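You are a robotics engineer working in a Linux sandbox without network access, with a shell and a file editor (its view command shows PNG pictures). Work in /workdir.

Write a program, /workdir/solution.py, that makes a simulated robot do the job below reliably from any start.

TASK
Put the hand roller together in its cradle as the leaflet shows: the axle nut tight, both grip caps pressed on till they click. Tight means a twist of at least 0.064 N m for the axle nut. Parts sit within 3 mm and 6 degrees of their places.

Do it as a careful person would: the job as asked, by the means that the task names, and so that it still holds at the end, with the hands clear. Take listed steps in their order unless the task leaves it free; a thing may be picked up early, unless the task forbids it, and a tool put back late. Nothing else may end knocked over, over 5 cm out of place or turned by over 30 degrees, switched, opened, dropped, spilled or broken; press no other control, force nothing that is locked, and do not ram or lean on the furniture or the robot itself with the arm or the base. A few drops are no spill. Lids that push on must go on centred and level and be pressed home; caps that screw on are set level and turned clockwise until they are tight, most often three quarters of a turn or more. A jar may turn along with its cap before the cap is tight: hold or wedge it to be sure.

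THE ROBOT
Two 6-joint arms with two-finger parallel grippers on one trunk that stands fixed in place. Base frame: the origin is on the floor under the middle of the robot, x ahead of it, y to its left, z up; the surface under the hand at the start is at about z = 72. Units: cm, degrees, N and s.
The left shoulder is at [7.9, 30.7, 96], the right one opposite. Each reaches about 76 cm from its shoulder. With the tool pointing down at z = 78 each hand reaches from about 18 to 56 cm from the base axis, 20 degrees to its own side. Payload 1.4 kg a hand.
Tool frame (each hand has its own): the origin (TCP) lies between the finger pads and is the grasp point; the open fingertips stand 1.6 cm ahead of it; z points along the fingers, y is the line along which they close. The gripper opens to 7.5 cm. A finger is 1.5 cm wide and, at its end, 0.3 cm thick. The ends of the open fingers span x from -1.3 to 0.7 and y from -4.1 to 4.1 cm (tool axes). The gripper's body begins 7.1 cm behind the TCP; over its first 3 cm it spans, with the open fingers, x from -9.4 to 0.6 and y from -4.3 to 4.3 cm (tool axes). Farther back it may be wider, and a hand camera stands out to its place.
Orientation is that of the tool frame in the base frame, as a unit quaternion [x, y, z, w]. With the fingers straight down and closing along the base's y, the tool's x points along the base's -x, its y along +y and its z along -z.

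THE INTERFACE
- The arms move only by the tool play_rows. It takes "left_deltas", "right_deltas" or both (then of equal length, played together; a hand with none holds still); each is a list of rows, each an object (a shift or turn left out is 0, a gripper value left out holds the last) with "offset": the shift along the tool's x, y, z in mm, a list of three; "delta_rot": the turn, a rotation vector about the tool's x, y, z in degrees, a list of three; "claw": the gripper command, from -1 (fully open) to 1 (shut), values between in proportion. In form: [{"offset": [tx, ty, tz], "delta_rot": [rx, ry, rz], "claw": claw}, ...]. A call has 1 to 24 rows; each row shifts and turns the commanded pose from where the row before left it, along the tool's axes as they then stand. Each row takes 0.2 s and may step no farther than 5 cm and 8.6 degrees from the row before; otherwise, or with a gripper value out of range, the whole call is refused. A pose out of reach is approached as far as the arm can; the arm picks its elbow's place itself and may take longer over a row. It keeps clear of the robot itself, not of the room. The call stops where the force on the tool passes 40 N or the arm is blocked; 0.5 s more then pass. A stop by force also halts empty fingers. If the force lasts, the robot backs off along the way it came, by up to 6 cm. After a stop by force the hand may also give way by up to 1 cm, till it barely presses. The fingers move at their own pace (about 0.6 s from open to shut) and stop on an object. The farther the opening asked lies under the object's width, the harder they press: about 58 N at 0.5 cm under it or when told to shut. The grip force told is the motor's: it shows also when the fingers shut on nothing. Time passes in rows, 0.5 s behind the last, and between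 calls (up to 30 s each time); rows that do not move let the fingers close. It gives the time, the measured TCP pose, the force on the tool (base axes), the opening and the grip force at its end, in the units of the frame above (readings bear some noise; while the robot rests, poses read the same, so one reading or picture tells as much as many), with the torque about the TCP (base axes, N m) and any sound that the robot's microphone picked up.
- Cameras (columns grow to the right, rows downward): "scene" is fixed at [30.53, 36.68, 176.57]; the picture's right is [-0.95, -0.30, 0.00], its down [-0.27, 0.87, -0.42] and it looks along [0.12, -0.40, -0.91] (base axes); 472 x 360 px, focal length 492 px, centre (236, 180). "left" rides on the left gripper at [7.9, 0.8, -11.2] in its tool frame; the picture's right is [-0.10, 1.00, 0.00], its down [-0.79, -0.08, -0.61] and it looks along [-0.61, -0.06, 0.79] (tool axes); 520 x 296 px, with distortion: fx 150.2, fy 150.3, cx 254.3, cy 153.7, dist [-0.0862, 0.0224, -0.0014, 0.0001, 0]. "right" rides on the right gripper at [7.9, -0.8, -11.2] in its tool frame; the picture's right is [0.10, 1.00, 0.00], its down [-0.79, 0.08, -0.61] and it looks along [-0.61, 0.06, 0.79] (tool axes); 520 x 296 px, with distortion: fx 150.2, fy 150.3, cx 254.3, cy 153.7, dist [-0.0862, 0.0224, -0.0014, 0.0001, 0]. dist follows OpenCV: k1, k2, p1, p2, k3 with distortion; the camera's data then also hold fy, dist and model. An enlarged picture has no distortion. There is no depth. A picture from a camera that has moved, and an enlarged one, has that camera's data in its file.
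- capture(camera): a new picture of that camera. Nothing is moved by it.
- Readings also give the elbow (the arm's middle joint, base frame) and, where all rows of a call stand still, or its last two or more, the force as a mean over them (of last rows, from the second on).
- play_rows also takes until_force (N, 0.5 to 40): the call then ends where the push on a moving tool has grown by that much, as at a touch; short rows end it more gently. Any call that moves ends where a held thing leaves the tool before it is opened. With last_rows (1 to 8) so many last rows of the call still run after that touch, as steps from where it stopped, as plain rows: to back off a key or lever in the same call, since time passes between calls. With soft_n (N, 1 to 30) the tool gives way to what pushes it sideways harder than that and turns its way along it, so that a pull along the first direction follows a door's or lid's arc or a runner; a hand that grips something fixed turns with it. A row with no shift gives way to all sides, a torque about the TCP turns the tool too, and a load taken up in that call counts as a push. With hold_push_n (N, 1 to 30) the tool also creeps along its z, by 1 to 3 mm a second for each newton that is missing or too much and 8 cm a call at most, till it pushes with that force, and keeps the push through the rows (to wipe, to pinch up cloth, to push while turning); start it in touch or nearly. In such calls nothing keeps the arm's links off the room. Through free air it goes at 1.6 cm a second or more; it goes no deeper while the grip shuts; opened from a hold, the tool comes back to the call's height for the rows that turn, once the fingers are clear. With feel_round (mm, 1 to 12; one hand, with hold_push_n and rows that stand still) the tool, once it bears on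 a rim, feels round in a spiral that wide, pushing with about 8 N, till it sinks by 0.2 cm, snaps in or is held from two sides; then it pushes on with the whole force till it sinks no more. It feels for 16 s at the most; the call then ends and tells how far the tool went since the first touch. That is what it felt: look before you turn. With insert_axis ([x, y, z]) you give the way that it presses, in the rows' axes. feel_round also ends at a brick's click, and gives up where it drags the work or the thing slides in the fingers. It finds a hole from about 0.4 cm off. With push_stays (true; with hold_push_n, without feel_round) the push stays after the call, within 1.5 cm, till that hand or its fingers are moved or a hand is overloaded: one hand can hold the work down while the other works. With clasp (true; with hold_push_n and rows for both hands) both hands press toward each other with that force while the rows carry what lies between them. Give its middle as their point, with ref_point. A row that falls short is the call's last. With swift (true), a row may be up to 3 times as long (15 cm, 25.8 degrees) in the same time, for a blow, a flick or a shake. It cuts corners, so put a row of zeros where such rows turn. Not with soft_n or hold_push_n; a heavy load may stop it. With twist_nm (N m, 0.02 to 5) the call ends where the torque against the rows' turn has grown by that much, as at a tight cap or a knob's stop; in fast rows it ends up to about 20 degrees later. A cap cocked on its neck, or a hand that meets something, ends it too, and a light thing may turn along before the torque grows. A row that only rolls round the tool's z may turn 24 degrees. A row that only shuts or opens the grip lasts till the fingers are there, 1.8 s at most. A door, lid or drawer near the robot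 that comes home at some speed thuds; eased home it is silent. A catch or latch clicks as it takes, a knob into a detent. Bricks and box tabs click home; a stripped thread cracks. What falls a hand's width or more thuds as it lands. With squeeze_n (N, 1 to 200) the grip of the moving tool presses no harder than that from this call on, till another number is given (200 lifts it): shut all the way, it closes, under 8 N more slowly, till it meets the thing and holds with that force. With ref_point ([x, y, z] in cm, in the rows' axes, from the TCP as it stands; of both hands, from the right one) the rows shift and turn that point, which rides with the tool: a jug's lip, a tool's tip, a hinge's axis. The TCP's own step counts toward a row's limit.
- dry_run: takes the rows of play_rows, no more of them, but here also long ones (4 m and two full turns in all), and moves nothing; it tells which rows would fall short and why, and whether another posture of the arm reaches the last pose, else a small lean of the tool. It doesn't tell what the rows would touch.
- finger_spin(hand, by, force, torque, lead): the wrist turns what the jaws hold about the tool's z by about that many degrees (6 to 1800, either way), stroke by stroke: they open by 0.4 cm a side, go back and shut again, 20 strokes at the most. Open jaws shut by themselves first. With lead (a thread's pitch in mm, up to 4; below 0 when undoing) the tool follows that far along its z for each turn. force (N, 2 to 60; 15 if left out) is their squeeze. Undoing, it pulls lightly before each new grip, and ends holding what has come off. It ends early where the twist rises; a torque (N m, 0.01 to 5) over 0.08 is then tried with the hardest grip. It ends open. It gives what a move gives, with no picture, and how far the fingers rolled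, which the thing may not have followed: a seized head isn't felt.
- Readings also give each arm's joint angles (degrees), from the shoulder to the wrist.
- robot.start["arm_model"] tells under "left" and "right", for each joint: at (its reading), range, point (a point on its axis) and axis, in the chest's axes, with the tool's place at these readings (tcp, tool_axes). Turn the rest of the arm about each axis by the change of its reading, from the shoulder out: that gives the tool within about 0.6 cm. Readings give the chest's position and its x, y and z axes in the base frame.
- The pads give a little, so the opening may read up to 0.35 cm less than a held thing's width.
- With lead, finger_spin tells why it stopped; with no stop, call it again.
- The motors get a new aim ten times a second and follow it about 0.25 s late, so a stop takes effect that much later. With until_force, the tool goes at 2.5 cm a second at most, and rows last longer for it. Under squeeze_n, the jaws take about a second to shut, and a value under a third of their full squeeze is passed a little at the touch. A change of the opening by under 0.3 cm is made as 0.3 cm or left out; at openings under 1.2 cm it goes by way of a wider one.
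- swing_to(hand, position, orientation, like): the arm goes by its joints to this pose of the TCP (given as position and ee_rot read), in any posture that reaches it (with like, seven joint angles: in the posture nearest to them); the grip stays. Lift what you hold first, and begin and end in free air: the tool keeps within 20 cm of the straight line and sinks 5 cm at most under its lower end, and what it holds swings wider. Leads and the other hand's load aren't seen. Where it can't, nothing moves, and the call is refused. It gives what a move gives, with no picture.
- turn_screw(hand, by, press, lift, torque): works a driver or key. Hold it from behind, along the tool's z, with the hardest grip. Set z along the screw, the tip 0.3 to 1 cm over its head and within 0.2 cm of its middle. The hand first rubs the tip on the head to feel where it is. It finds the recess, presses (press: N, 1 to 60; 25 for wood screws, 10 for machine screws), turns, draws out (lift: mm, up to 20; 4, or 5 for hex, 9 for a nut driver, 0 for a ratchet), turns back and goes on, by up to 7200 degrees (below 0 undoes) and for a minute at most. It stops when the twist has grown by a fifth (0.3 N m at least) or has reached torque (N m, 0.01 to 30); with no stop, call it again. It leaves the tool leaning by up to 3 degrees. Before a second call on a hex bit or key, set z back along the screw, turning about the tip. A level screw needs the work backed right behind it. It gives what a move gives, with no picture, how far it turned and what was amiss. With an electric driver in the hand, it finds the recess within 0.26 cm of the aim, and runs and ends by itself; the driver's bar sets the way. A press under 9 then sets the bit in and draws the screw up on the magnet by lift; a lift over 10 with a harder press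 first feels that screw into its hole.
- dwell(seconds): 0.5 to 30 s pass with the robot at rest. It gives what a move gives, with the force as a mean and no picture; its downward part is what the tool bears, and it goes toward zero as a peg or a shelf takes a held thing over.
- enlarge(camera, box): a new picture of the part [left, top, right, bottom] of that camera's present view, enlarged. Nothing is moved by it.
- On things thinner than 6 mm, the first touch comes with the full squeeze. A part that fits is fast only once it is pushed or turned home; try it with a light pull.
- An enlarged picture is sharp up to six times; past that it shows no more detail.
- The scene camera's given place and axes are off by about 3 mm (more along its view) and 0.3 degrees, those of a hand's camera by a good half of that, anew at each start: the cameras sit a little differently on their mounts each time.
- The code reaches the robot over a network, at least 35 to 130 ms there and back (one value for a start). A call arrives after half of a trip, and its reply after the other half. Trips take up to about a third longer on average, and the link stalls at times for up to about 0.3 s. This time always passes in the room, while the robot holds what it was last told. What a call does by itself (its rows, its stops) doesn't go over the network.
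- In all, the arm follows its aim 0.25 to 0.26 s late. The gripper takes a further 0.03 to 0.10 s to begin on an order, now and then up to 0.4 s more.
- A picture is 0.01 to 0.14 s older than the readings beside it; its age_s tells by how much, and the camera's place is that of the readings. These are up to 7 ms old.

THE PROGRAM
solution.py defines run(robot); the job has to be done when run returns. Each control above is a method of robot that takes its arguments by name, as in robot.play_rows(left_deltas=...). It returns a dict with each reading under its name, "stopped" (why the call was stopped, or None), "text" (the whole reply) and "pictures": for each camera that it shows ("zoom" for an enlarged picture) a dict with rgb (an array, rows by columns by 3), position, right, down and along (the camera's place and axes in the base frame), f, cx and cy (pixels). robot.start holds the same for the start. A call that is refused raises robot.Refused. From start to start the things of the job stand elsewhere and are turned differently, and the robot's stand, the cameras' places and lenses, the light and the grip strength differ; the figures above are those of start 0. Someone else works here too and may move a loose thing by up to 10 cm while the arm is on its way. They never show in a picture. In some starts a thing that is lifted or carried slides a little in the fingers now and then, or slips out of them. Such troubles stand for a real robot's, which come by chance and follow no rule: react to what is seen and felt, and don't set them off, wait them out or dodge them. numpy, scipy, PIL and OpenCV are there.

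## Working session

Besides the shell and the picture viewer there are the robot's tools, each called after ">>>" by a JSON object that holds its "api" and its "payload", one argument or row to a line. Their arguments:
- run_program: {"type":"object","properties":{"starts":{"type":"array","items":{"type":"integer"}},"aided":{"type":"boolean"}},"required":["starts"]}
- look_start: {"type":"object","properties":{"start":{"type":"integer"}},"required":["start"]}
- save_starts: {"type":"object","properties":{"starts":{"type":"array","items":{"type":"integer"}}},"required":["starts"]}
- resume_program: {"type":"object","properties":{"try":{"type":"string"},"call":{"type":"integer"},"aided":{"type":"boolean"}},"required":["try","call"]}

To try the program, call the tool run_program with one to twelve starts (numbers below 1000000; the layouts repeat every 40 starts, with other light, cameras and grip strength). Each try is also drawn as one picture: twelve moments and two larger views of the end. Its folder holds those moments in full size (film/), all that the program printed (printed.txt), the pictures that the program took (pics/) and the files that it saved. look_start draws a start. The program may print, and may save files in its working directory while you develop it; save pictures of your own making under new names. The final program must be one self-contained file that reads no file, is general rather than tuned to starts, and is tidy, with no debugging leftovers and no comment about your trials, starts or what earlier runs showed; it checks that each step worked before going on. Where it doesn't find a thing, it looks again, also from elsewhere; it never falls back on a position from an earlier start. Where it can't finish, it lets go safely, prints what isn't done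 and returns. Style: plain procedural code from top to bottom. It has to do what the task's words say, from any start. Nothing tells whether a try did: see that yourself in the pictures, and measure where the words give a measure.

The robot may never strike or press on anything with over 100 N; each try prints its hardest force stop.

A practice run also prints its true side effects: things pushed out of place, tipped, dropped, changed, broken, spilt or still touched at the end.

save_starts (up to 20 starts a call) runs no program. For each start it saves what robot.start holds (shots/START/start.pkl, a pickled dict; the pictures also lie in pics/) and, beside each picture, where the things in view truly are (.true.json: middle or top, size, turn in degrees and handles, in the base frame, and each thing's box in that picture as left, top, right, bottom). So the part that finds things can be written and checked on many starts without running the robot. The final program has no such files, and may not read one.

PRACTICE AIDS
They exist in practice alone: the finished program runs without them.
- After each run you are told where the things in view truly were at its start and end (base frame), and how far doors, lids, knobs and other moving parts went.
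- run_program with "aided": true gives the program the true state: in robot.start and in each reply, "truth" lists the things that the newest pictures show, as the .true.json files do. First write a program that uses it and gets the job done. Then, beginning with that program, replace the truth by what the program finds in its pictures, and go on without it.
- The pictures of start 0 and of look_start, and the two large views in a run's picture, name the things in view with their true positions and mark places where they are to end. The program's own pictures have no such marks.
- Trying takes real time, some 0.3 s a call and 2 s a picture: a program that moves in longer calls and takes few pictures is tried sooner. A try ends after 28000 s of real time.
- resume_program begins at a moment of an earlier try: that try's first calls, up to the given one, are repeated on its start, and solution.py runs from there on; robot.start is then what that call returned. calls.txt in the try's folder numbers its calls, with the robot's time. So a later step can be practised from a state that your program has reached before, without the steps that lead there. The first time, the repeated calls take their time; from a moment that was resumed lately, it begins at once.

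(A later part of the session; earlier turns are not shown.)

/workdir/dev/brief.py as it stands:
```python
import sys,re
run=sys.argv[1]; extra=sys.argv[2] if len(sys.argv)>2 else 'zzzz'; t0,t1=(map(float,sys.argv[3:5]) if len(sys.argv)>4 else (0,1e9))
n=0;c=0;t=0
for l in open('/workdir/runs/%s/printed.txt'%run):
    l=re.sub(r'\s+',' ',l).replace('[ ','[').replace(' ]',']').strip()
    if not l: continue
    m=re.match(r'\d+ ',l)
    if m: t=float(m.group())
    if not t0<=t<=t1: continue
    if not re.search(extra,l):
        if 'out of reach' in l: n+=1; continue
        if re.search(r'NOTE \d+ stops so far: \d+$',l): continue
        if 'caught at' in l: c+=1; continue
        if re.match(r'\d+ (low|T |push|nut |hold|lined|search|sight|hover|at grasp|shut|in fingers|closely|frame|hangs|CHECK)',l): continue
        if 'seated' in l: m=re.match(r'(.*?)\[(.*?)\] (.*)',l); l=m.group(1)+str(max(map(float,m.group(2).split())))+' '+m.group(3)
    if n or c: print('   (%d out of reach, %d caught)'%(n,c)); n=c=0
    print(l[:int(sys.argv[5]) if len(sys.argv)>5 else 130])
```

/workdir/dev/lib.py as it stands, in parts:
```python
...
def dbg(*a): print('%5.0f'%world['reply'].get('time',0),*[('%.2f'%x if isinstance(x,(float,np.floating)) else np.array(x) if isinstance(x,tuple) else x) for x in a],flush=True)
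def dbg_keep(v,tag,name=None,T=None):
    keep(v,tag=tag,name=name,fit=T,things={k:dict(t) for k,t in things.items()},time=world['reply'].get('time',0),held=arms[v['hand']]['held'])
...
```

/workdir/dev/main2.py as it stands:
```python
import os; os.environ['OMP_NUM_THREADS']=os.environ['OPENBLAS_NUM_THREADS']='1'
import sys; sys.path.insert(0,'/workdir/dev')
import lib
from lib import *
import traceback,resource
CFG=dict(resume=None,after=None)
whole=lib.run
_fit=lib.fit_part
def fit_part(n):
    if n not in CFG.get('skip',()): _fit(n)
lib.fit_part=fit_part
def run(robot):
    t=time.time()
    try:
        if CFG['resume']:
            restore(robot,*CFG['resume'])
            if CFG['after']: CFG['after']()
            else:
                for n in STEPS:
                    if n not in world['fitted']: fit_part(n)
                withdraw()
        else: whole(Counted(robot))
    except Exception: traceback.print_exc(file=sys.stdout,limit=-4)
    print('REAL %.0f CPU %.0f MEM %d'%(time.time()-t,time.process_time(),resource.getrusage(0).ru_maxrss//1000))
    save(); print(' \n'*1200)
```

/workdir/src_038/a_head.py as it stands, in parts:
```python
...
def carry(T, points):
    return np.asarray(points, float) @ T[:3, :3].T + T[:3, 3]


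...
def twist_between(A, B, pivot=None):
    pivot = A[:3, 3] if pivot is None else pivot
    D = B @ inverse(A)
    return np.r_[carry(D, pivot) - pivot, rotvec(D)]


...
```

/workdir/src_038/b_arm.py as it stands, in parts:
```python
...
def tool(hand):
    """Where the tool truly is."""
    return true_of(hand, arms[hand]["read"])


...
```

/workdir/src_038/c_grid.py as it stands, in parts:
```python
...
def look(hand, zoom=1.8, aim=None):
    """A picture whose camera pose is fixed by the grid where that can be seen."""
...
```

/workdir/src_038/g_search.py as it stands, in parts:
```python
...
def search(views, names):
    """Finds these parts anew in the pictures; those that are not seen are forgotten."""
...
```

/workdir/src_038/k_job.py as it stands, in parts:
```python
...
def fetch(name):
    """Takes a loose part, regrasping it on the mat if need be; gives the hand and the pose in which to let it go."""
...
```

View /workdir/pics/a.png

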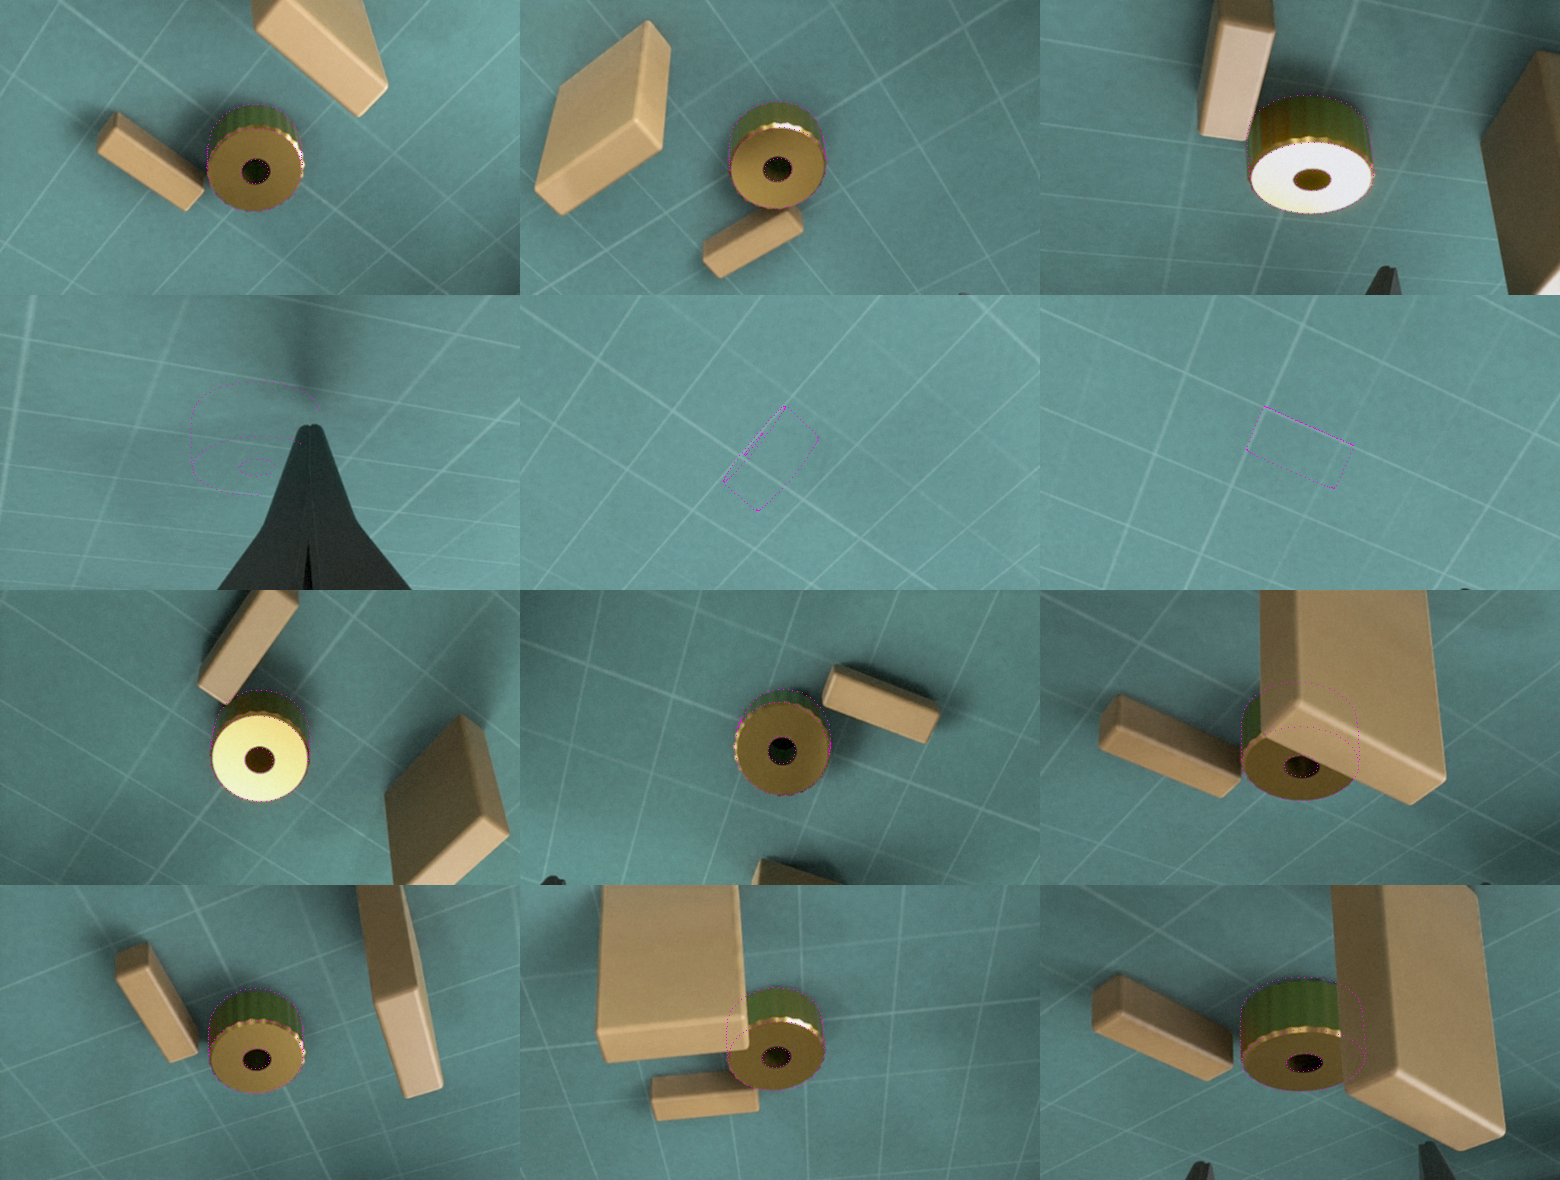

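```bash
cd /workdir; cat > solution.py <<'E'
import sys; sys.path.insert(0,'/workdir/dev')
from main2 import *
CFG['resume']=('039_start12',565)
_play=lib.play
def logged(hand,path,*a,**k):
    before=arms[hand]['read']; r=_play(hand,path,*a,**k)
    dbg('   call',len(path),'asked',twist_between(before,path[-1])*[1,1,1,57,57,57],'got',twist_between(before,arms[hand]['read'])*[1,1,1,57,57,57],'tip',carry(tool(hand),[0,0,1.6]),arms[hand]['force'],np.array(r[hand+'_joint angles']))
    return r
lib.play=logged
def after():
    try: fetch('nut')
    except Trouble as e: print(e)
    v=look('left',1.25); dbg_keep(v,'line')
CFG['after']=after
E
```

```text
(no output)
```

>>> {"api": "resume_program", "payload": {
  "try": "039_start12",
  "call": 565,
  "aided": true
}}

```text
start 12: the program ran to its end; ended at 643 s after 62 calls; force stops 0; side effects: br cap1 on the floor; picture: runs/040_start12/film.png
truly, at the start (base frame, cm): nylon bush middle [51.3, 26.0, 73.3], turned -37.0 degrees; roller core middle [45.5, 31.3, 76.1], turned -170.0 degrees; rubber sleeve middle [38.0, 6.2, 76.1], turned -142.0 degrees; nylon bush middle [56.0, 27.0, 73.3], turned 90.0 degrees; wooden grip middle [40.5, -16.5, 73.7], turned 86.0 degrees; side arm middle [45.8, -1.4, 74.3], turned -16.0 degrees; axle nut middle [45.3, 5.0, 73.1], turned -149.0 degrees; grip cap middle [48.4, -14.7, 73.2], turned 143.0 degrees; grip cap middle [35.2, -18.9, 72.6], turned 157.0 degrees; project board middle [52.5, 3.0, 74.3], turned -90.0 degrees; roller frame middle [58.0, 1.3, 77.7], turned -90.0 degrees
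truly, at the end (base frame, cm): nylon bush middle [57.1, 7.0, 73.6], turned -43.0 degrees; roller core middle [57.1, 7.0, 77.1], turned 171.0 degrees; rubber sleeve middle [57.1, 7.1, 77.1], turned -126.0 degrees; nylon bush middle [57.1, 7.0, 80.5], turned 77.0 degrees; wooden grip middle [57.1, -4.2, 77.1], turned 90.0 degrees; side arm middle [57.1, -0.7, 79.9], turned -90.0 degrees; axle nut middle [44.4, 3.0, 73.1], turned -146.0 degrees; grip cap middle [47.5, -16.7, 73.2], turned 143.0 degrees; grip cap middle [14.4, -45.7, 0.7], turned -139.0 degrees; project board middle [51.5, 1.1, 74.3], turned -90.0 degrees; roller frame middle [57.1, -0.7, 77.7], turned -90.0 degrees; hand roller leaflet middle [84.1, -6.2, 85.3], turned -83.0 degrees
out of the fingers
  643       T grip cap [-38.16 -48.7  -71.9 ] -140.00 87
REAL 274 CPU 6 MEM 134
```

```bash
cd /workdir; grep -v '^ *$' runs/040_start12/printed.txt | grep -v ' low ' | sed 's/  */ /g' | cut -c1-230 | head -90
```

```text
 567 T nylon bush [5.44 5.9 1. ] -43.00 0
 567 T roller core [5.54 5.9 4.5 ] 172.00 0
 567 T rubber sleeve [5.54 6. 4.5 ] -126.00 0
 567 T nylon bush [5.54 5.9 7.9 ] 77.00 180
 567 T wooden grip [ 5.44 -5.3 4.5 ] 89.00 0
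 567 T side arm [ 5.44 -1.8 7.3 ] -91.00 0
 567 T axle nut [-7.26 1.9 0.5 ] -149.00 0
 567 T grip cap [ -4.16 -17.8 0.6 ] 143.00 0
 567 T grip cap [-17.36 -22. 0. ] 157.00 0
 567 T roller frame [ 5.44 -1.8 5.1 ] -90.00 0
 571 call 15 asked [ -9.08 5.35 -3.57 6.65 23.86 -59.17] got [ -9.02 5.11 -2.9 6.84 22.92 -59.2 ] tip [-8.25 1.31 7.94] [-0.6 0. 0.2] [ 33.9 43.9 0. 78.8 43.1 86.4 -12.3]
 574 call 12 asked [ 1.06 1.44 -0.8 1.12 -1.96 -74.15] got [ 1.06 1.46 -1.08 1.06 -2.09 -74.08] tip [-7.6 2.85 6.93] [-1.7 0.1 0.4] [ 32.3 47.2 0. 74.9 56.1 76.2 -88.9]
 574 closely nut 0.76 [-7.21 1.99 -0.05] tilt 3.1 yaw 0.8 -> [-7.22 1.96 0. ] tilt 0.0 yaw 0.8
 574 PLAN nut True left -1.19 [ 0.43 0.26 -0.87] [ 0.47 -0.18 -0.86] [5.52 5.95 9.55]
 582 call 24 asked [ -0.32 -1.39 -3.55 -17.55 -12.02 148.52] got [ -0.49 -0.47 -3.84 -15.32 -13.8 148.15] tip [-7.02 3.1 3.29] [-0.8 1. 0.4] [ 37.8 46.3 0. 87.9 34.4 117.1 64.1]
 584 call 3 asked [ 0. -0. -0. 0. 0. 0.] got [-0.93 1.54 -0.15 3.87 1.69 0.29] tip [-8. 4.68 3.21] [0.6 1.4 0. ] [ 37.7 46.3 0. 88.4 37.6 119. 63.8]
 584 hover nut 0.58 [ 0.14 0.41 -0.19 -0.05 0.2 -0. ]
 585 call 4 asked [ 0.99 -2.79 -0.92 -6.51 -1.76 -0.23] got [ 0.09 -0.16 -0.13 -0.28 -0.03 -0.32] tip [-7.84 4.92 2.97] [-2.4 6.8 3.8] [ 37.7 46.4 0. 88.4 37.1 118.8 63.5]
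 586 T rubber sleeve [5.54 5.9 4.5 ] -126.00 0
 586 call 3 asked [ 0.54 -1.58 -0.47 -3.73 -1.03 0.05] got [ 0.17 -0.09 -0.08 -0.48 0.21 0.28] tip [-7.75 4.71 2.88] [-1.5 5.9 8.6] [ 37.4 46.9 0. 87.7 37.3 118.3 63.6]
 587 call 2 asked [ 0.48 -1.46 -0.43 -3.42 -1.16 -0.01] got [ 0.08 -0.02 -0.15 0.13 0.26 0.18] tip [-7.67 4.69 2.73] [-6.1 11.6 10.3] [ 37.4 47.4 0. 87. 37.7 118.2 63.7]
 588 call 2 asked [ 0.43 -1.44 -0.34 -3.49 -1.32 -0.12] got [ 0.26 -0.01 -0.12 -0.52 -0.64 0.28] tip [-7.41 4.65 2.61] [ 2. 5.4 11.7] [ 37.2 47.4 0. 87.5 36.6 118.3 64. ]
 589 T nylon bush [5.54 5.9 1. ] -43.00 0
 589 call 2 asked [ 0.28 -1.42 -0.27 -3.16 -0.95 -0.29] got [ 0. -0.1 -0.11 -0.15 -0.19 0.31] tip [-7.37 4.61 2.5 ] [-11.1 22.3 15.1] [ 37.3 47.4 0. 87.7 36.2 118.3 64.2]
 590 T wooden grip [ 5.44 -5.4 4.5 ] 89.00 0
 590 T roller frame [ 5.44 -1.9 5.1 ] -90.00 0
 590 call 2 asked [ 0.25 -1.4 -0.2 -3.06 -0.84 -0.53] got [ 0.02 -0.07 0.01 -0.15 -0.3 -0.05] tip [-7.32 4.57 2.51] [-5.8 17.7 14.7] [ 37.4 47.4 0. 87.7 36. 118.4 64.3]
 591 call 2 asked [ 0.23 -1.38 -0.21 -2.96 -0.66 -0.55] got [ 0.06 -0.08 -0.01 -0.19 -0.16 -0.07] tip [-7.25 4.49 2.5 ] [-9.3 20.6 16.2] [ 37.4 47.4 0. 87.9 35.6 118.3 64.3]
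 592 call 2 asked [ 0.19 -1.33 -0.21 -2.85 -0.56 -0.52] got [ 0.02 -0.06 0.01 -0.21 -0.06 -0.05] tip [-7.23 4.42 2.51] [-6.5 18.3 18.1] [ 37.4 47.3 0. 87.9 35.4 118.2 64.3]
 593 T nylon bush [ 8.64 -3.4 1. ] -41.00 0
 593 T roller core [ 8.64 -3.4 4.5 ] 174.00 0
 593 T rubber sleeve [ 8.74 -3.3 4.5 ] -124.00 0
 593 T nylon bush [ 8.64 -3.4 7.9 ] 79.00 180
 593 T wooden grip [ 9.04 -14.6 4.5 ] 92.00 0
 593 T side arm [ 8.84 -11.1 7.3 ] -88.00 0
 593 T axle nut [-3.96 -7.8 0.5 ] -147.00 0
 593 T grip cap [ -0.16 -27.4 0.6 ] 145.00 0
 593 T roller frame [ 8.84 -11.1 5.1 ] -88.00 0
 593 call 2 asked [ 0.18 -1.29 -0.21 -2.71 -0.52 -0.48] got [ 2.79 -9.16 1.06 -20.76 -7.53 -1.43] tip [-4.27 -5.42 3.36] [-8. 13.3 5.4] [ 39.9 48.2 0. 86.9 18.5 107.5 69.2]
 595 T nylon bush [ 8.84 -4.4 1. ] -40.00 0
 595 T roller core [ 8.94 -4.4 4.5 ] 174.00 0
 595 T rubber sleeve [ 8.94 -4.4 4.5 ] -124.00 0
 595 T nylon bush [ 8.94 -4.4 7.9 ] 80.00 180
 595 T wooden grip [ 9.34 -15.6 4.5 ] 92.00 0
 595 T side arm [ 9.14 -12.1 7.3 ] -88.00 0
 595 T axle nut [-3.66 -8.9 0.5 ] -147.00 0
 595 T grip cap [ 0.24 -28.5 0.6 ] 146.00 0
 595 T roller frame [ 9.14 -12.2 5.1 ] -88.00 0
 595 call 6 asked [-1.48 4.32 -0.89 10.06 3.95 0.34] got [ 0.17 -0.82 -0.32 -1.66 -0.23 -0.91] tip [-4.1 -6.31 3.02] [-1.3 4. 1.6] [ 40. 49. 0. 86.6 16.6 106.2 69. ]
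 597 call 7 asked [-1.58 4.82 -0.69 11.1 4.01 0.85] got [-1.36 1.53 -0.73 5.17 2.82 -1.25] tip [-5.53 -4.69 2.33] [ 4.7 -2.9 -1.5] [ 40.2 49.1 0. 86.4 21.7 107.6 67. ]
 598 T nylon bush [ 8.84 -4.3 1. ] -40.00 0
 598 T roller core [ 8.84 -4.3 4.5 ] 174.00 0
 598 T rubber sleeve [ 8.84 -4.2 4.5 ] -124.00 0
 598 T nylon bush [ 8.84 -4.3 7.9 ] 80.00 180
 598 T wooden grip [ 9.24 -15.5 4.5 ] 92.00 0
 598 T side arm [ 9.04 -11.9 7.3 ] -88.00 0
 598 T axle nut [-3.76 -8.8 0.5 ] -147.00 0
 598 T grip cap [ 0.14 -28.3 0.6 ] 146.00 0
 598 T roller frame [ 9.04 -12. 5.1 ] -88.00 0
 598 call 5 asked [-0.77 3.91 -0.27 8.08 2.18 1.5 ] got [-0.07 0.73 0.44 1.86 -0.2 0.1 ] tip [-5.63 -3.96 2.8 ] [ 7.5 -11.4 -4.6] [ 40.2 48.2 0. 86.5 23.4 109.1 66.4]
 600 T nylon bush [ 8.24 -1.7 1. ] -41.00 0
 600 T roller core [ 8.24 -1.7 4.5 ] 173.00 0
 600 T rubber sleeve [ 8.24 -1.7 4.5 ] -125.00 0
 600 T nylon bush [ 8.24 -1.8 7.9 ] 79.00 180
 600 T wooden grip [ 8.44 -13. 4.5 ] 91.00 0
 600 T side arm [ 8.34 -9.5 7.3 ] -89.00 0
 600 T axle nut [-4.46 -6. 0.5 ] -148.00 0
 600 T grip cap [ -0.86 -25.7 0.6 ] 145.00 0
 600 T roller frame [ 8.34 -9.5 5.1 ] -89.00 0
 600 call 5 asked [-0.71 3.5 -0.53 6.97 2.28 1.52] got [-0.67 2.75 0.14 5.8 1.31 1.13] tip [-6.41 -1.17 3.02] [ 3.9 -10. -1.7] [ 39.4 47. 0. 87.4 28.1 112.6 65.6]
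 601 T nylon bush [ 8.04 -0.9 1. ] -42.00 0
 601 T roller core [ 8.14 -0.9 4.5 ] 173.00 0
 601 T rubber sleeve [ 8.14 -0.9 4.5 ] -125.00 0
 601 T nylon bush [ 8.14 -1. 7.9 ] 78.00 180
 601 T wooden grip [ 8.24 -12.2 4.5 ] 91.00 0
 601 T side arm [ 8.14 -8.7 7.3 ] -89.00 0
 601 T axle nut [-4.56 -5.2 0.5 ] -148.00 0
 601 T grip cap [ -1.16 -24.8 0.6 ] 144.00 0
 601 T roller frame [ 8.14 -8.6 5.1 ] -89.00 0
 601 call 3 asked [-0.27 1.92 -0.62 3.5 1.49 0.96] got [0.07 1.03 0.12 1.71 0.56 0.82] tip [-6.35 -0.1 3.17] [ 3.4 -10.9 -2.2] [ 38.8 46.9 0. 87.1 30. 113.7 65.5]
 602 T nylon bush [7.94 0. 1. ] -42.00 0
 602 T roller core [7.94 0. 4.5 ] 172.00 0
 602 T rubber sleeve [8.04 0.1 4.5 ] -125.00 0
 602 T nylon bush [7.94 0. 7.9 ] 78.00 180
 602 T wooden grip [ 8.04 -11.2 4.5 ] 90.00 0
 602 T side arm [ 8.04 -7.7 7.3 ] -90.00 0
 602 T axle nut [-4.76 -4.1 0.5 ] -149.00 0
 602 T grip cap [ -1.36 -23.8 0.6 ] 144.00 0
 602 T roller frame [ 8.04 -7.6 5.1 ] -90.00 0
 602 call 2 asked [-0.31 1.31 -0.7 2.48 1.16 0.47] got [ 0.25 1.28 -0.06 1.8 -0.14 1.19] tip [-6.11 1.22 3.14] [ 6.6 -14.7 -3. ] [ 38. 46.8 0. 87.6 30.7 115.3 65.4]
```

```bash
cd /workdir; for r in 3 6 8 9 2 4 5; do echo "== $r"; python3 dev/brief.py 039_start$r 'zzz' | grep -E 'Trying|caught|NOTE|PRESS|search|False' | sed 's/  */ /g' | cut -c1-110 | grep -v 'snap' | awk '{printf "%s; ", $0} END {print ""}' | sed -E 's/\[[^]]*\]//g' | cut -c1-1500; done; echo; grep -H 'closely' runs/0{2,3}*/printed.txt | awk '{for(i=1;i<=NF;i++) if($i ~ /^-?[0-9]\.[0-9][0-9]$/){ if($i<0.56) print $1,$2,$4,$5,$i; break}}' | head -30
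```

```text
== 3
 (0 out of reach, 2 caught);  (0 out of reach, 14 caught); Trying again: the sleeve does not go on;  (0 out of reach, 6 caught); 828 PRESS upper bush left  20; 982 PLAN arm False left -7.65   ; Trying again: the arm has shifted too far in the fingers; 1289 NOTE 1301 stopped in row 13 (left hand): the torque grew by the amount asked; the commanded pose is now t; 1729 NOTE 1486 stopped in row 9 (left hand): the held thing left the tool; the commanded pose is now the measu; 1752 NOTE 1498 stopped in row 9 (left hand): the held thing left the tool; the commanded pose is now the measu; 1765 NOTE 1504 stopped in row 9 (left hand): the held thing left the tool; the commanded pose is now the measu; 1777 NOTE 1510 stopped in row 9 (left hand): the held thing left the tool; the commanded pose is now the measu; 1788 NOTE 1519 stopped in row 4 (left hand): the torque grew by the amount asked; the commanded pose is now th; 1800 NOTE 1526 stopped in row 9 (left hand): the held thing left the tool; the commanded pose is now the measu; 1824 NOTE 1543 stopped in row 4 (left hand): the torque grew by the amount asked; the commanded pose is now th; 1839 NOTE 1555 stopped in row 7 (left hand): the held thing left the tool; the commanded pose is now the measu; 1866 NOTE 1579 stopped in row 12 (left hand): the held thing left the tool; the commanded pose is now the meas; 1878 NOTE 1585 stopped in row 12 (left hand): the held thing left the tool; the commanded pose is now the meas; 1889 NOTE 1593 s
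== 6
 (0 out of reach, 1 caught);  (0 out of reach, 2 caught);  (0 out of reach, 1 caught); 442 PRESS upper bush left  20; 591 PLAN arm False left -8.06   ; 920 NOTE 776 stopped in row 12 (left hand): the torque grew by the amount asked; the commanded pose is now the; 1353 NOTE 994 stopped in row 4 (left hand): the torque grew by the amount asked; the commanded pose is now the; 1367 NOTE 1006 stopped in row 9 (left hand): the held thing left the tool; the commanded pose is now the measu; 1378 NOTE 1015 stopped in row 3 (left hand): the torque grew by the amount asked; the commanded pose is now th; 1460 PRESS near cap right  24; 1512 PRESS near cap right  28; 1555 PLAN far cap False left -8.23   ; 1695 PRESS far cap right  24; 1732 PRESS far cap right  28; 
== 8
 (0 out of reach, 1 caught);  (0 out of reach, 4 caught); 536 PRESS upper bush right  20; 669 PLAN arm False right -7.75   ; Trying again: the arm has shifted too far in the fingers;  (0 out of reach, 1 caught); 1275 NOTE 1023 stopped in row 10 (left hand): the torque grew by the amount asked; the commanded pose is now t; 1492 NOTE 1138 stopped in row 3 (left hand): the torque grew by the amount asked; the commanded pose is now th; 1511 NOTE 1158 stopped in row 3 (left hand): the held thing left the tool; the commanded pose is now the measu; 1574 NOTE 1200 stopped in row 3 (left hand): the held thing left the tool; the commanded pose is now the measu; 1607 NOTE 1227 stopped in row 6 (left hand): the held thing left the tool; the commanded pose is now the measu; 1652 NOTE 1260 stopped in row 13 (right hand): the torque grew by the amount asked; the commanded pose is now ; 1682 NOTE 1281 stopped in row 6 (right hand): the held thing left the tool; the commanded pose is now the meas; 1704 NOTE 1296 stopped in row 4 (right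 hand): the torque grew by the amount asked; the commanded pose is now t; 1745 NOTE 1326 stopped in row 9 (right hand): the held thing left the tool; the commanded pose is now the meas; 1766 NOTE 1344 stopped in row 9 (right hand): the held thing left the tool; the commanded pose is now the meas; 1775 NOTE 1351 stopped in row 3 (right hand): the torque grew by the amount asked; the commanded pose is now t; 1784 NOTE 1359 stopped in row 3 (right hand): the torque
== 9
 (0 out of reach, 4 caught);  (0 out of reach, 1 caught); 466 PRESS upper bush left  20; 623 PLAN arm False right -10.89   ;  (0 out of reach, 1 caught); 783 PLAN nut False right -4.33   ; 1030 NOTE 931 stopped in row 14 (left hand): the torque grew by the amount asked; the commanded pose is now th; 1094 NOTE 961 stopped in row 13 (left hand): the torque grew by the amount asked; the commanded pose is now th; 1212 NOTE 1014 stopped in row 5 (left hand): the torque grew by the amount asked; the commanded pose is now th; 1362 NOTE 1088 stopped in row 10 (left hand): the torque grew by the amount asked; the commanded pose is now t; 1387 NOTE 1106 stopped in row 4 (left hand): the torque grew by the amount asked; the commanded pose is now th; Trying again: the near cap is not down on its seat; 1492 PRESS near cap left  24;  (0 out of reach, 5 caught); Trying again: the far cap is not down on its seat; Trying again: the far cap is not down on its seat; Trying again: the far cap is nowhere to be seen; 1910 PRESS far cap right  24; 
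== 2
422 NOTE 221 heard: thud; 657 PRESS upper bush left  20; 1336 NOTE 886 stopped in row 4 (left hand): the torque grew by the amount asked; the commanded pose is now the; 1354 NOTE 899 stopped in row 4 (left hand): the torque grew by the amount asked; the commanded pose is now the; 1456 PRESS near cap right  24; 1570 PRESS far cap right  24; 
== 4
 (0 out of reach, 1 caught); 394 PRESS upper bush left  20; 1077 NOTE 822 stopped in row 7 (left hand): the torque grew by the amount asked; the commanded pose is now the; 1087 NOTE 829 stopped in row 7 (left hand): the torque grew by the amount asked; the commanded pose is now the; 1159 PRESS near cap left  24; 1255 PRESS far cap left  24; 
== 5
143 NOTE 94 heard: thud; 371 PRESS upper bush left  20; 1074 NOTE 749 stopped in row 5 (left hand): the torque grew by the amount asked; the commanded pose is now the; 1094 NOTE 763 stopped in row 4 (left hand): the torque grew by the amount asked; the commanded pose is now the; 1167 PRESS near cap right  24; 1276 PRESS far cap right  24; 

runs/034_start1/printed.txt: 124 lower bush -0.33
runs/034_start3/printed.txt: 1146 grip 0.37 0.37
runs/034_start3/printed.txt: 1323 grip 0.18 0.18
runs/035_start11/printed.txt: 783 grip -1.13 -1.13
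runs/035_start11/printed.txt: 914 arm 0.54 0.54
runs/035_start14/printed.txt: 680 upper bush -0.29
runs/035_start3/printed.txt: 395 upper bush -0.31
runs/036_start3/printed.txt: 629 grip -0.10 -0.10
runs/036_start3/printed.txt: 679 grip -0.07 -0.07
runs/036_start3/printed.txt: 739 grip 0.14 0.14
runs/036_start3/printed.txt: 794 grip 0.12 0.12
runs/036_start3/printed.txt: 851 grip 0.07 0.07
runs/036_start3/printed.txt: 902 grip 0.54 0.54
runs/036_start3/printed.txt: 956 grip 0.41 0.41
runs/036_start3/printed.txt: 1007 grip -1.02 -1.02
runs/036_start3/printed.txt: 1055 grip -0.06 -0.06
runs/036_start3/printed.txt: 1111 grip -0.06 -0.06
runs/036_start3/printed.txt: 1160 grip 0.01 0.01
runs/036_start6/printed.txt: 720 grip 0.24 0.24
runs/036_start6/printed.txt: 802 grip 0.31 0.31
runs/036_start6/printed.txt: 988 arm 0.41 0.41
runs/036_start6/printed.txt: 1123 arm 0.41 0.41
runs/036_start6/printed.txt: 1336 arm 0.40 0.40
runs/036_start6/printed.txt: 1548 arm 0.39 0.39
runs/036_start6/printed.txt: 1962 arm 0.39 0.39
runs/036_start6/printed.txt: 2174 arm 0.39 0.39
runs/036_start8/printed.txt: 1024 arm 0.26 0.26
runs/036_start8/printed.txt: 1078 arm 0.20 0.20
runs/036_start8/printed.txt: 1256 arm 0.03 0.03
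runs/036_start8/printed.txt: 1269 arm 0.52 0.52
```

```bash
cd /workdir; for r in 3 8; do echo "== $r"; grep -E 'nut turn|NUT|seated nut|Trying' runs/039_start$r/printed.txt | sed 's/  */ /g; s/stopped in row//; s/; the commanded pose is now the measured one//; s/the torque grew by the amount asked/TORQUE/; s/the held thing left the tool/LEFT/; s/(.* hand)://' | cut -c1-130 | tail -32; done
```

```text
== 3
 1506 nut turn 100 None 1.98 [0.02, -0.12, 0.11] [ 4. -1.6 -0.4] [-0.03 -0.11 -0.26]
 1524 nut turn 100 None 1.98 [0.03, -0.03, 0.14] [ 3.2 -2.1 -0.3] [-0.05 -0.31 -0.3 ]
 1542 nut turn 100 None 1.96 [-0.02, -0.1, -0.01] [-18.6 4.1 0.7] [-0.05 -0.27 -0.16]
 1562 nut turn 100 None 1.96 [0.03, -0.11, 0.18] [-18. 0.9 -0.4] [-0.07 -0.15 -0.34]
 1580 nut turn 100 None 1.96 [0.01, -0.05, 0.06] [-6.9 -0.5 1. ] [-0.06 -0.15 0.02]
 1600 nut turn 100 None 1.96 [0.07, -0.07, 0.11] [-11.3 1.4 0.4] [-0.04 -0.06 -0.29]
 1616 nut turn 100 None 1.96 [-0.02, -0.08, 0.16] [-18.2 3.3 0.4] [ 0.02 -0.12 -0.07]
 1634 nut turn 100 None 1.96 [-0.03, 0.01, 0.05] [ 0.5 -1. 0.7] [ 0.03 -0.3 -0.09]
 1654 nut turn 100 None 1.96 [0.09, -0.08, 0.15] [-17.4 3.4 0.3] [ 0.06 -0.06 -0.07]
 1670 nut turn 40 None 1.96 [0.0, 0.02, 0.14] [ 3.4 -1. -1.3] [ 0.08 -0.13 -0.26]
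 1680 nut turn 40 None 1.96 [-0.01, 0.07, 0.09] [ 3. -2.2 0.5] [ 0.07 -0.15 -0.17]
 1692 nut turn 40 None 1.96 [0.02, 0.06, 0.13] [ 9.4 -5.1 -0.1] [ 0.14 -0.05 -0.04]
 1707 nut turn 40 None 1.94 [-0.1, 0.05, 0.15] [ 2.4 -2.6 1. ] [-0. -0.12 0.01]
 1718 nut turn 40 None 1.96 [-0.05, 0.09, 0.19] [ 4.6 -2.8 1.3] [ 0.21 -0.09 0.08]
 1729 nut turn 40  9  LEFT 0.00 [0.02, -0.01, -0.02] [-0.4 -0.7 -1.4] [-0.7 0.14 0.45]
 1740 nut turn 40 None 2.08 [0.04, -0.01, 0.13] [ 3.2 -1.5 -0.2] [ 0.13 -0.09 -0.16]
 1752 nut turn 40  9  LEFT 0.00 [-0.07, -0.16, 0.16] [-10.7 3.8 0.3] [-0.57 0.1 0.44]
 1765 nut turn 40  9  LEFT 0.00 [-0.01, 0.0, 0.04] [ 0.8 -1. -0.8] [-0.38 0.03 0.78]
 1777 nut turn 40  9  LEFT 0.00 [-0.04, -0.06, 0.07] [-9.4 3.2 1.6] [-0.55 0.07 0.48]
 1788 nut turn 10  4  TORQUE 1.96 [0.05, -0.17, 0.05] [-4.2 3.1 0.9] [ 0.04 -0.04 -0.27]
 1800 nut turn 40  9  LEFT 0.00 [0.04, 0.02, 0.03] [-0.1 -0.7 0.6] [-0.25 0.03 0.93]
 1814 nut turn 40 None 2.08 [0.01, 0.02, 0.16] [ 3.7 -2.8 -0.2] [-0.15 -0.13 -0.27]
 1824 nut turn 10  4  TORQUE 1.94 [-0.06, -0.07, -0.08] [-6. 4. -0.5] [-0.1 -0.15 -0.15]
 1839 nut turn 25  7  LEFT 0.00 [0.0, 0.01, -0.02] [-0.5 -0.8 0.3] [-0.3 0.11 0.85]
 1851 seated nut [0.77 0.82 0.24 0.25 0.18 0.27 0.26 0.17 0.11 0. ] [ 0.01 -0.01 0.11]
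 1851 NUT left 45.00 30 -70 0.11
 1866 nut turn 50  12  LEFT 0.00 [0.02, 0.04, -0.01] [ 0.6 -0.7 -0.4] [-0.53 0.17 0.54]
 1878 nut turn 50  12  LEFT 0.00 [0.05, 0.02, 0.04] [ 0.2 0.2 -0.1] [-0.53 0.14 0.57]
 1889 nut turn 10  5  TORQUE 1.96 [-0.06, -0.08, -0.02] [-3.6 2.2 0. ] [ 0.15 -0.07 -0.02]
 1899 nut turn 40  9  LEFT 0.00 [0.02, 0.01, -0.02] [-0.5 -0.4 0. ] [-0.45 0.11 0.68]
 1910 nut turn 25  8  TORQUE 1.66 [-0.11, -0.07, -0.08] [ 2.8 -2.4 0.3] [0.08 0.09 0.35]
 1923 seated nut [0.74 0.81 0.31 0.26 0.24 0.3 0.28 0.15 0.18 0. ] [ 0.04 -0.02 0.1 ]
== 8
 1396 nut turn 90 None 1.96 [0.02, -0.11, 0.14] [-17.1 5. -0.3] [ 0.66 -0.17 0.68]
 1408 nut turn 40 None 1.96 [0.03, 0.06, 0.16] [ 8. -4.8 -2.1] [ 0.06 0.04 -0.13]
 1421 nut turn 40 None 1.96 [0.0, 0.09, 0.13] [ 1.7 -0.8 1.6] [ 0. -0.07 0. ]
 1432 nut turn 40 None 1.96 [0.02, 0.22, 0.39] [ 7.7 -5.3 2.5] [0.2 0.11 0.03]
 1442 nut turn 35 None 1.99 [0.07, 0.08, 0.38] [10.1 -6.4 -0.2] [ 0.21 0.2 -0.09]
 1451 nut turn 0 None 0.00 [0.12, 0.0, 0.06] [-6.6 2.7 1.4] [-0.14 -0.55 0.33]
 1465 nut turn 40 None 1.96 [0.05, 0.06, 0.28] [ 3.1 -1.4 0.6] [ 0.15 -0.04 0.1 ]
 1483 nut turn 40 None 1.99 [-0.06, 0.11, 0.35] [ 3. -2.9 0.6] [ 0.15 0.07 -0.11]
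 1492 nut turn 0  3  TORQUE 2.03 [-0.09, -0.12, 0.08] [-6.6 6.2 0.3] [ 0.05 0.03 -0. ]
 1511 nut turn 5  3  LEFT 0.00 [0.05, -0.02, 0.03] [ 0.3 -0.8 0.3] [-0.9 0. 0.23]
 1525 nut turn 40 None 1.99 [-0.1, 0.08, 0.32] [ 6.1 -5.7 0.3] [ 0.06 0.05 -0.18]
 1536 nut turn 40 None 1.96 [-0.05, 0.04, 0.34] [ 3.2 -1.7 0.1] [ 0.02 -0.03 0.02]
 1547 nut turn 40 None 1.99 [-0.01, 0.0, 0.37] [ 3.1 -2.8 -0.4] [-0.01 0.02 -0.15]
 1557 nut turn 40 None 1.99 [-0.01, 0.11, 0.4] [ 9.3 -7.1 -0.3] [0.21 0.07 0.08]
 1567 nut turn 40 None 1.99 [-0.01, 0.11, 0.36] [ 3.8 -2.6 0.9] [ 0.19 0.07 -0.03]
 1575 nut turn 0 None 0.00 [0.18, 0.12, 0.13] [-1.7 -1.9 3.7] [-0.44 -0.11 0.28]
 1590 nut turn 40 None 1.99 [-0.27, -0.08, 0.45] [-9.5 6. 1.1] [-0.09 -0.08 -0.22]
 1607 nut turn 20  6  LEFT 0.00 [0.0, -0.03, 0.01] [ 0.3 -0.5 -0.3] [-0.82 0.07 0.32]
 1631 seated nut [0.67 0.7 0.35 0.19 0.16 0.28 0.28 0.09 0.12 0. ] [0.12 0.02 0.05]
 1631 NUT right 52.50 75 -20 0.05
 1652 nut turn 55  13  TORQUE 1.99 [0.06, 0.0, 0.1] [-0.4 -0.6 -0.1] [ 0.25 -0.04 -0.03]
 1667 nut turn 40 None 2.03 [0.09, 0.04, 0.04] [1. 0.5 1.1] [ 0.09 -0.15 -0.16]
 1682 nut turn 25  6  LEFT 0.00 [0.01, -0.03, 0.01] [-0.4 -0.1 0.1] [0.68 0.28 0.89]
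 1694 nut turn 40 None 2.03 [0.06, 0.03, 0.0] [2.8 1.5 0.2] [ 0.25 -0.17 0.04]
 1704 nut turn 10  4  TORQUE 1.99 [0.05, 0.05, 0.03] [4.5 1.6 0. ] [ 0.2 -0.01 0.11]
 1719 nut turn 40 None 2.03 [-0.13, 0.11, 0.02] [10.7 4.6 -0.2] [ 0.39 -0.01 0. ]
 1731 nut turn 40 None 2.03 [0.01, 0.01, 0.08] [ 2.5 0.4 -0.6] [ 0.12 -0.14 -0.21]
 1745 nut turn 40  9  LEFT 0.00 [0.03, 0.02, -0.03] [-1.1 -1. -0.5] [-0.25 -0.96 0.52]
 1766 nut turn 35  9  LEFT 0.00 [-0.05, 0.09, 0.02] [ 0.4 -0.3 3. ] [ 0.5 -0.46 0.89]
 1775 nut turn 0  3  TORQUE 1.96 [0.01, -0.14, -0.16] [-17.5 -3.7 0.1] [ 0.09 -0.12 -0.19]
 1784 nut turn 0  3  TORQUE 1.96 [0.01, -0.12, -0.13] [-13.3 -3.4 0.6] [ 0.07 -0.02 -0.23]
 1796 seated nut [0.67 0.71 0.39 0.24 0.16 0.31 0.31 0.14 0.17 0. ] [0.14 0.03 0.05]
```

```bash
cd /workdir; awk '$1>=1390 || /Trying/' runs/039_start9/printed.txt | grep -v -E ' low |push|^ *$' | sed 's/  */ /g' | cut -c1-150 | head -75
```

```text
 1398 frame 0.76 [5.39 5.97 0.06] tilt 0.5 yaw -89.7
 1398 seated nut [0.91 0.66 0.31 0.32 0.27 0.36 0.19 0.18 0.23 0. ] [-0. 0.03 0.01]
 1398 CHECKPOINT near cap 1122
 1415 closely near cap 0.88 [-11.01 -22.72 -0.03] tilt 0.6 yaw 1.7 -> [-11.01 -22.73 0. ] tilt 0.0 yaw 1.7
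 1415 PLAN near cap True right -3.28 [ 0.69 0.14 -0.71] [ 0.66 0.25 -0.71] [ 5.47 -1.85 6.03]
 1424 hover near cap 0.97 [ 0.07 0.07 -0.01 0.01 0.02 -0. ]
 1434 at grasp [-0.76 -0.26 -0.15 0.03 0.04 0.02] [-5.1 0.6 3.9]
 1437 shut 1.29 14.90 [-1.4 0.6 1.6]
 1437 in fingers 0.85 [-0.45 -0.72 0.19 -0.04 -0.07 0. ] [ 0.87 -0. 1.78]
 1439 hold 1 0.94 [-0.08 0.03 0.12] [ 0.08 -0.99 -0.08] 1.29
 1444 hold 1 0.81 [ 0.13 0.12 -0.01] [-0.1 1.85 0.11] 1.29
 1452 lined up [0.03 0.03]
 1456 hold 1 0.82 [ 0.51 -0.18 -1.37] [ 0.07 -2.38 -0.07] 1.29
 1469 UNFIXED
 1470 frame 0.49 [5.33 5.94 0.07] tilt 0.4 yaw -89.7
 1470 seated near cap [0.47 0.48 0.39 0.24 0.28 0.28 0.29 0.23 0.28 0. ] [0.11 0.05 0.11]
Trying again: the near cap is not down on its seat
 1470 CHECKPOINT near cap 1189
 1480 frame 0.80 [5.36 5.97 0.08] tilt 0.2 yaw -89.3
 1480 seated near cap [0.88 0.88 0.88 0.37 0.36 0.36 0.36 0.34 0.14 0. ] [0.05 0.01 0.15]
 1483 UNFIXED
 1484 UNFIXED
 1489 UNFIXED
 1490 UNFIXED
 1492 frame 0.39 [5.46 6.09 0. ] tilt 0.3 yaw -89.5
 1492 seated near cap [0.5 0.5 0.47 0.26 0.34 0.32 0.28 0.26 0.14 0. ] [0.07 0.06 0.13]
 1492 PRESS near cap left [ 0.61 -0.35 -0.71] 24
 1518 lined up [0.03 0.13]
 1541 NOTE 1251 heard: snap
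 1550 frame 0.77 [ 5.56 5.95 -0.02] tilt 0.5 yaw -89.9
 1550 seated near cap [0.91 0.92 0.44 0.38 0.36 0.41 0.41 0.33 0.26 0. ] [-0.05 0.01 0.11]
 1550 CHECKPOINT far cap 1267
 1568 closely far cap 0.92 [-14.53 -27.02 -0. ] tilt 0.0 yaw 6.6 -> [-14.53 -27.02 0. ] tilt 0.0 yaw 6.6
 1568 PLAN far cap True right -3.02 [ 0.71 -0.04 -0.71] [ 0.71 0. -0.7 ] [ 5.54 -8.66 5.97]
 1574 hover far cap 0.92 [ 0.3 -0.09 -0.13 -0.02 -0.01 0. ]
 1585 at grasp [-0.63 -0.65 -0.53 -0.01 0.02 -0.03] [-2.9 -2. 1.3]
 1587 shut 1.36 8.40 [-0.3 -0.2 0.4]
 1587 in fingers 0.63 [ 0.13 -0.4 0.31 -0.08 -0.07 0. ] [ 0.56 -0.03 1.77]
 1589 hold 1 0.86 [ 0.27 0.11 -0.88] [ 0.1 -2. -0.12] 1.36
 1594 hold 1 0.74 [ 0.16 0.08 -0.27] [-0.1 0.1 0.09] 1.36
 1603 lined up [0.08 0.04]
 1608 hold 1 0.80 [-0.06 -0.06 0.08] [ 0.08 -0.08 -0.07] 1.36
 1608 caught at [-0.05 -0.03] [0. 0.] [0.22 0.12 0.99] [0.22 0.12 0.99]
 1619 lined up [0.05 0.02]
 1630 hold 4 0.90 [-0.06 -0.11 -0.45] [ 0.23 14.23 -0.16] 1.36
 1630 caught at [0.23 0.08] [0.08 0.04] [0.47 0.1 0.79] [0.38 0.12 0.85]
 1651 lined up [0.09 0.09]
 1656 hold 1 0.81 [ 0.01 -0.02 -0.33] [ 0.14 -0.05 -0.21] 1.36
 1656 caught at [0.05 0.12] [0.03 0.01] [0.23 0.22 0.91] [0.23 0.23 0.93]
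 1670 lined up [0.07 0.11]
 1677 hold 1 0.79 [ 0.1 -0.02 -0.34] [-0.07 -0.06 0.1 ] 1.36
 1677 caught at [0.12 0.05] [ 0.03 -0.05] [0.2 0.15 1. ] [0.2 0.1 1.01]
 1689 lined up [0.07 0.04]
 1694 hold 4 0.89 [0.04 0.03 0.7 ] [ 0.11 4.02 -0.24] 1.36
 1694 caught at [-0.02 -0.07] [-0.1 -0.05] [0.25 0.1 1. ] [0.16 0.05 0.96]
 1699 lined up [0.06 0.05]
 1705 hold 1 0.80 [-0.19 -0.03 0.33] [ 0.04 -0.06 -0.08] 1.36
 1719 frame 0.50 [5.36 5.94 0.11] tilt 0.7 yaw -89.4
 1719 seated far cap [0.22 0.48 0.49 0.29 0.28 0.21 0.21 0.21 0.21 0. ] [-0.06 0.04 0.28]
Trying again: the far cap is not down on its seat
 1719 CHECKPOINT far cap 1460
 1730 UNFIXED
 1731 frame 0.57 [5.38 5.99 0.1 ] tilt 0.8 yaw -88.5
 1731 seated far cap [0.48 0.51 0.52 0.3 0.27 0.25 0.22 0.11 0.26 0. ] [-0.14 0.02 0.27]
 1737 UNFIXED
 1739 frame 0.38 [5.29 5.97 0.13] tilt 0.8 yaw -87.1
 1739 seated far cap [0.42 0.25 0.17 0.16 0.21 0.2 0.19 0.17 0.2 0. ] [-0.19 0.14 0.04]
Trying again: the far cap is not down on its seat
 1739 CHECKPOINT far cap 1492
 1748 frame 0.42 [5.35 5.99 0.11] tilt 0.8 yaw -88.6
 1748 seated far cap [0.36 0.47 0.3 0.27 0.23 0.2 0.26 0.15 0.16 0. ] [-0.09 0.01 0.25]
 1791 search far cap 0.24 [-22.68 30.28 -0.54] tilt 11.4 yaw 0.5
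 1843 search far cap 0.08 [ 7.3 -38.93 1.01] tilt 92.1 yaw -179.9
 1891 search far cap 0.12 [-22.1 16.5 -0.66] tilt 10.6 yaw -0.0
Trying again: the far cap is nowhere to be seen
```

```bash
cd /workdir; python3 - <<'E'
import glob,re
for f in sorted(glob.glob('runs/03[3-9]_*/printed.txt')):
    out=[];tot=0
    for l in open(f):
        if ' NUT ' in l: w=l.split(); out.append('|%s p%s h%s|'%(w[2][0],w[3][:2],w[6]))
        m=re.search(r'nut turn (\d+) (None|.*?measured one|.*?) (\d\.\d\d) \[(.*?)\]',l)
        if m:
            a=int(m[1]); tot+=a; s='T' if 'torque' in m[2] else 'L' if 'left the' in m[2] else '' if m[2]=='None' else '?'
            tz=float(m[4].split(',')[2]); out.append(('%d%s'%(a,s)) + ('(%.2f@%.1f)'%(tz,tot/360) if s=='T' else '' ) + ('!' if tz>0.25 and not s else ''))
    if out: print(f[5:16],' '.join(out),'= %.1f'%(tot/360))
E
```

```text
034_start0/ |l p37 h0.63| 115 115 115 115 115 115 115 115 115 115 115 115 115 115 115 115 115 115 115 50T(-0.04@6.2) 110L 110L 115 115 115L 115! |l p37 h0.02| 50L 115 85L 105L 115 115 45L |l p30 h0.01| 40L 45L 50T(-0.01@10.2) 80L 0T(0.01@10.4) 55T(-0.11@10.6) = 10.6
034_start1/ |l p7. h0.65| 140 140 140 140 140 140 140 140 140 140 140 140 140 140 140 140 10T(0.05@6.2) 45L 5T(-0.09@6.4) 5T(-0.01@6.4) = 6.4
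034_start10 |l p7. h0.61| 140 140 140 140 140 140 140 140 140 140 140 140 140 140 140 120T(-0.04@6.2) 75T(0.06@6.4) = 6.4
034_start14 |l p7. h0.61| 140 140 140 140 140 140 140 140 140 140 140 140 140 140 140 140! 0T(0.03@6.2) 0T(-0.02@6.2) = 6.2
034_start7/ |l p22 h0.68| 135 135 135 135 135 135 135 135 135 135 135 135 135 135 135 110T(-0.03@5.9) 40T(-0.12@6.0) = 6.0
035_start11 |l p30 h0.65| 130 130 130 130 130 130 130 130 130 130 130 130 130 130 130 110T(-0.07@5.7) 40 60T(-0.08@6.0) = 6.0
035_start13 |l p30 h0.63| 120 120 120 0 120 120 120 120 120 120 120 120 20L 120 120 120 120 105L 120 120 0 0 40 40 10L 15L 0T(0.12@6.3) 15L 0T(0.06@6.3) = 6.3
035_start14 |l p7. h0.71| 140 140 140 140 140 140 140 140 25T(0.00@3.2) 140 140 140 140 140 140 140 140 0T(-0.02@6.3) 5T(0.11@6.3) = 6.3
035_start17 |l p7. h0.66| 140 140 140 140 140 140 140 140 0T(-0.06@3.1) 140 140 140 140 140 140 140 140 40 40 40 15T(0.07@6.6) 40 40 15T(0.01@6.9) 40 15T(-0.03@7.0) = 7.0
035_start8/ |l p52 h0.65| 90 90 90 90 90 90 90 90 90 90 90 90 50T(-0.12@3.1) 90 90 90 90 90 90 90 90 90 90 45T(-0.04@5.8) 40 40T(-0.07@6.0) = 6.0
039_start2/ |l p0. h0.64| 140 140 140 140 140 140 140 140 140 140 140 140 140 140 140 125T(-0.02@6.2) 5T(-0.07@6.2) = 6.2
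039_start3/ |l p45 h0.63| 100 55T(-0.05@0.4) 100 100 100 100 100 100 100 100 100 100 100 100 100 100 100 100 100 100 100 100 40 40 40 40 40 40L 40 40L 40L 40L 10T(0.05@7.1) 40L 40 10T(-0.08@7.4) 25L |l p45 h0.11| 50L 50L 10T(-0.02@7.8) 40L 25T(-0.08@7.9) = 7.9
039_start4/ |l p7. h0.68| 140 140 140 140 140 140 140 140 140 140 140 140 140 140 140 140 20T(0.00@6.3) 20T(-0.01@6.3) = 6.3
039_start5/ |l p0. h0.63| 140 140 140 140 140 140 140 140 140 140 140 140 140 140 140 40 40 40 10T(0.05@6.2) 40 5T(-0.02@6.3) = 6.3
039_start6/ |l p52 h0.63| 100 100 100 50T(-0.09@1.0) 100 100 100 100 100 100 100 100 100 100 100 100 100 100 100 100 100 100 40 40 40 40 40 5T(0.07@6.5) 35L 0T(0.02@6.6) = 6.6
039_start8/ |l p52 h0.61| 90 90 90 90 90 90 90 90 90 90 90 90 90 90 90 40T(-0.03@3.9) 90 90 90 90 90 90 90 40 40 40! 35! 0 40! 40! 0T(0.08@6.3) 5L 40! 40! 40! 40! 40! 0 40! 20L |r p52 h0.05| 55T(0.10@7.2) 40 25L 40 10T(0.03@7.5) 40 40 40L 35L 0T(-0.16@7.9) 0T(-0.13@7.9) = 7.9
039_start9/ |l p45 h0.63| 85 85 85 85 85 85 60T(0.02@1.6) 85 85 85 50T(-0.05@2.4) 85 85 85 85 85 85 15T(-0.01@3.9) 85 85 85 85 85 85 85 35T(-0.12@5.6) 40 10T(-0.12@5.8) = 5.8
```

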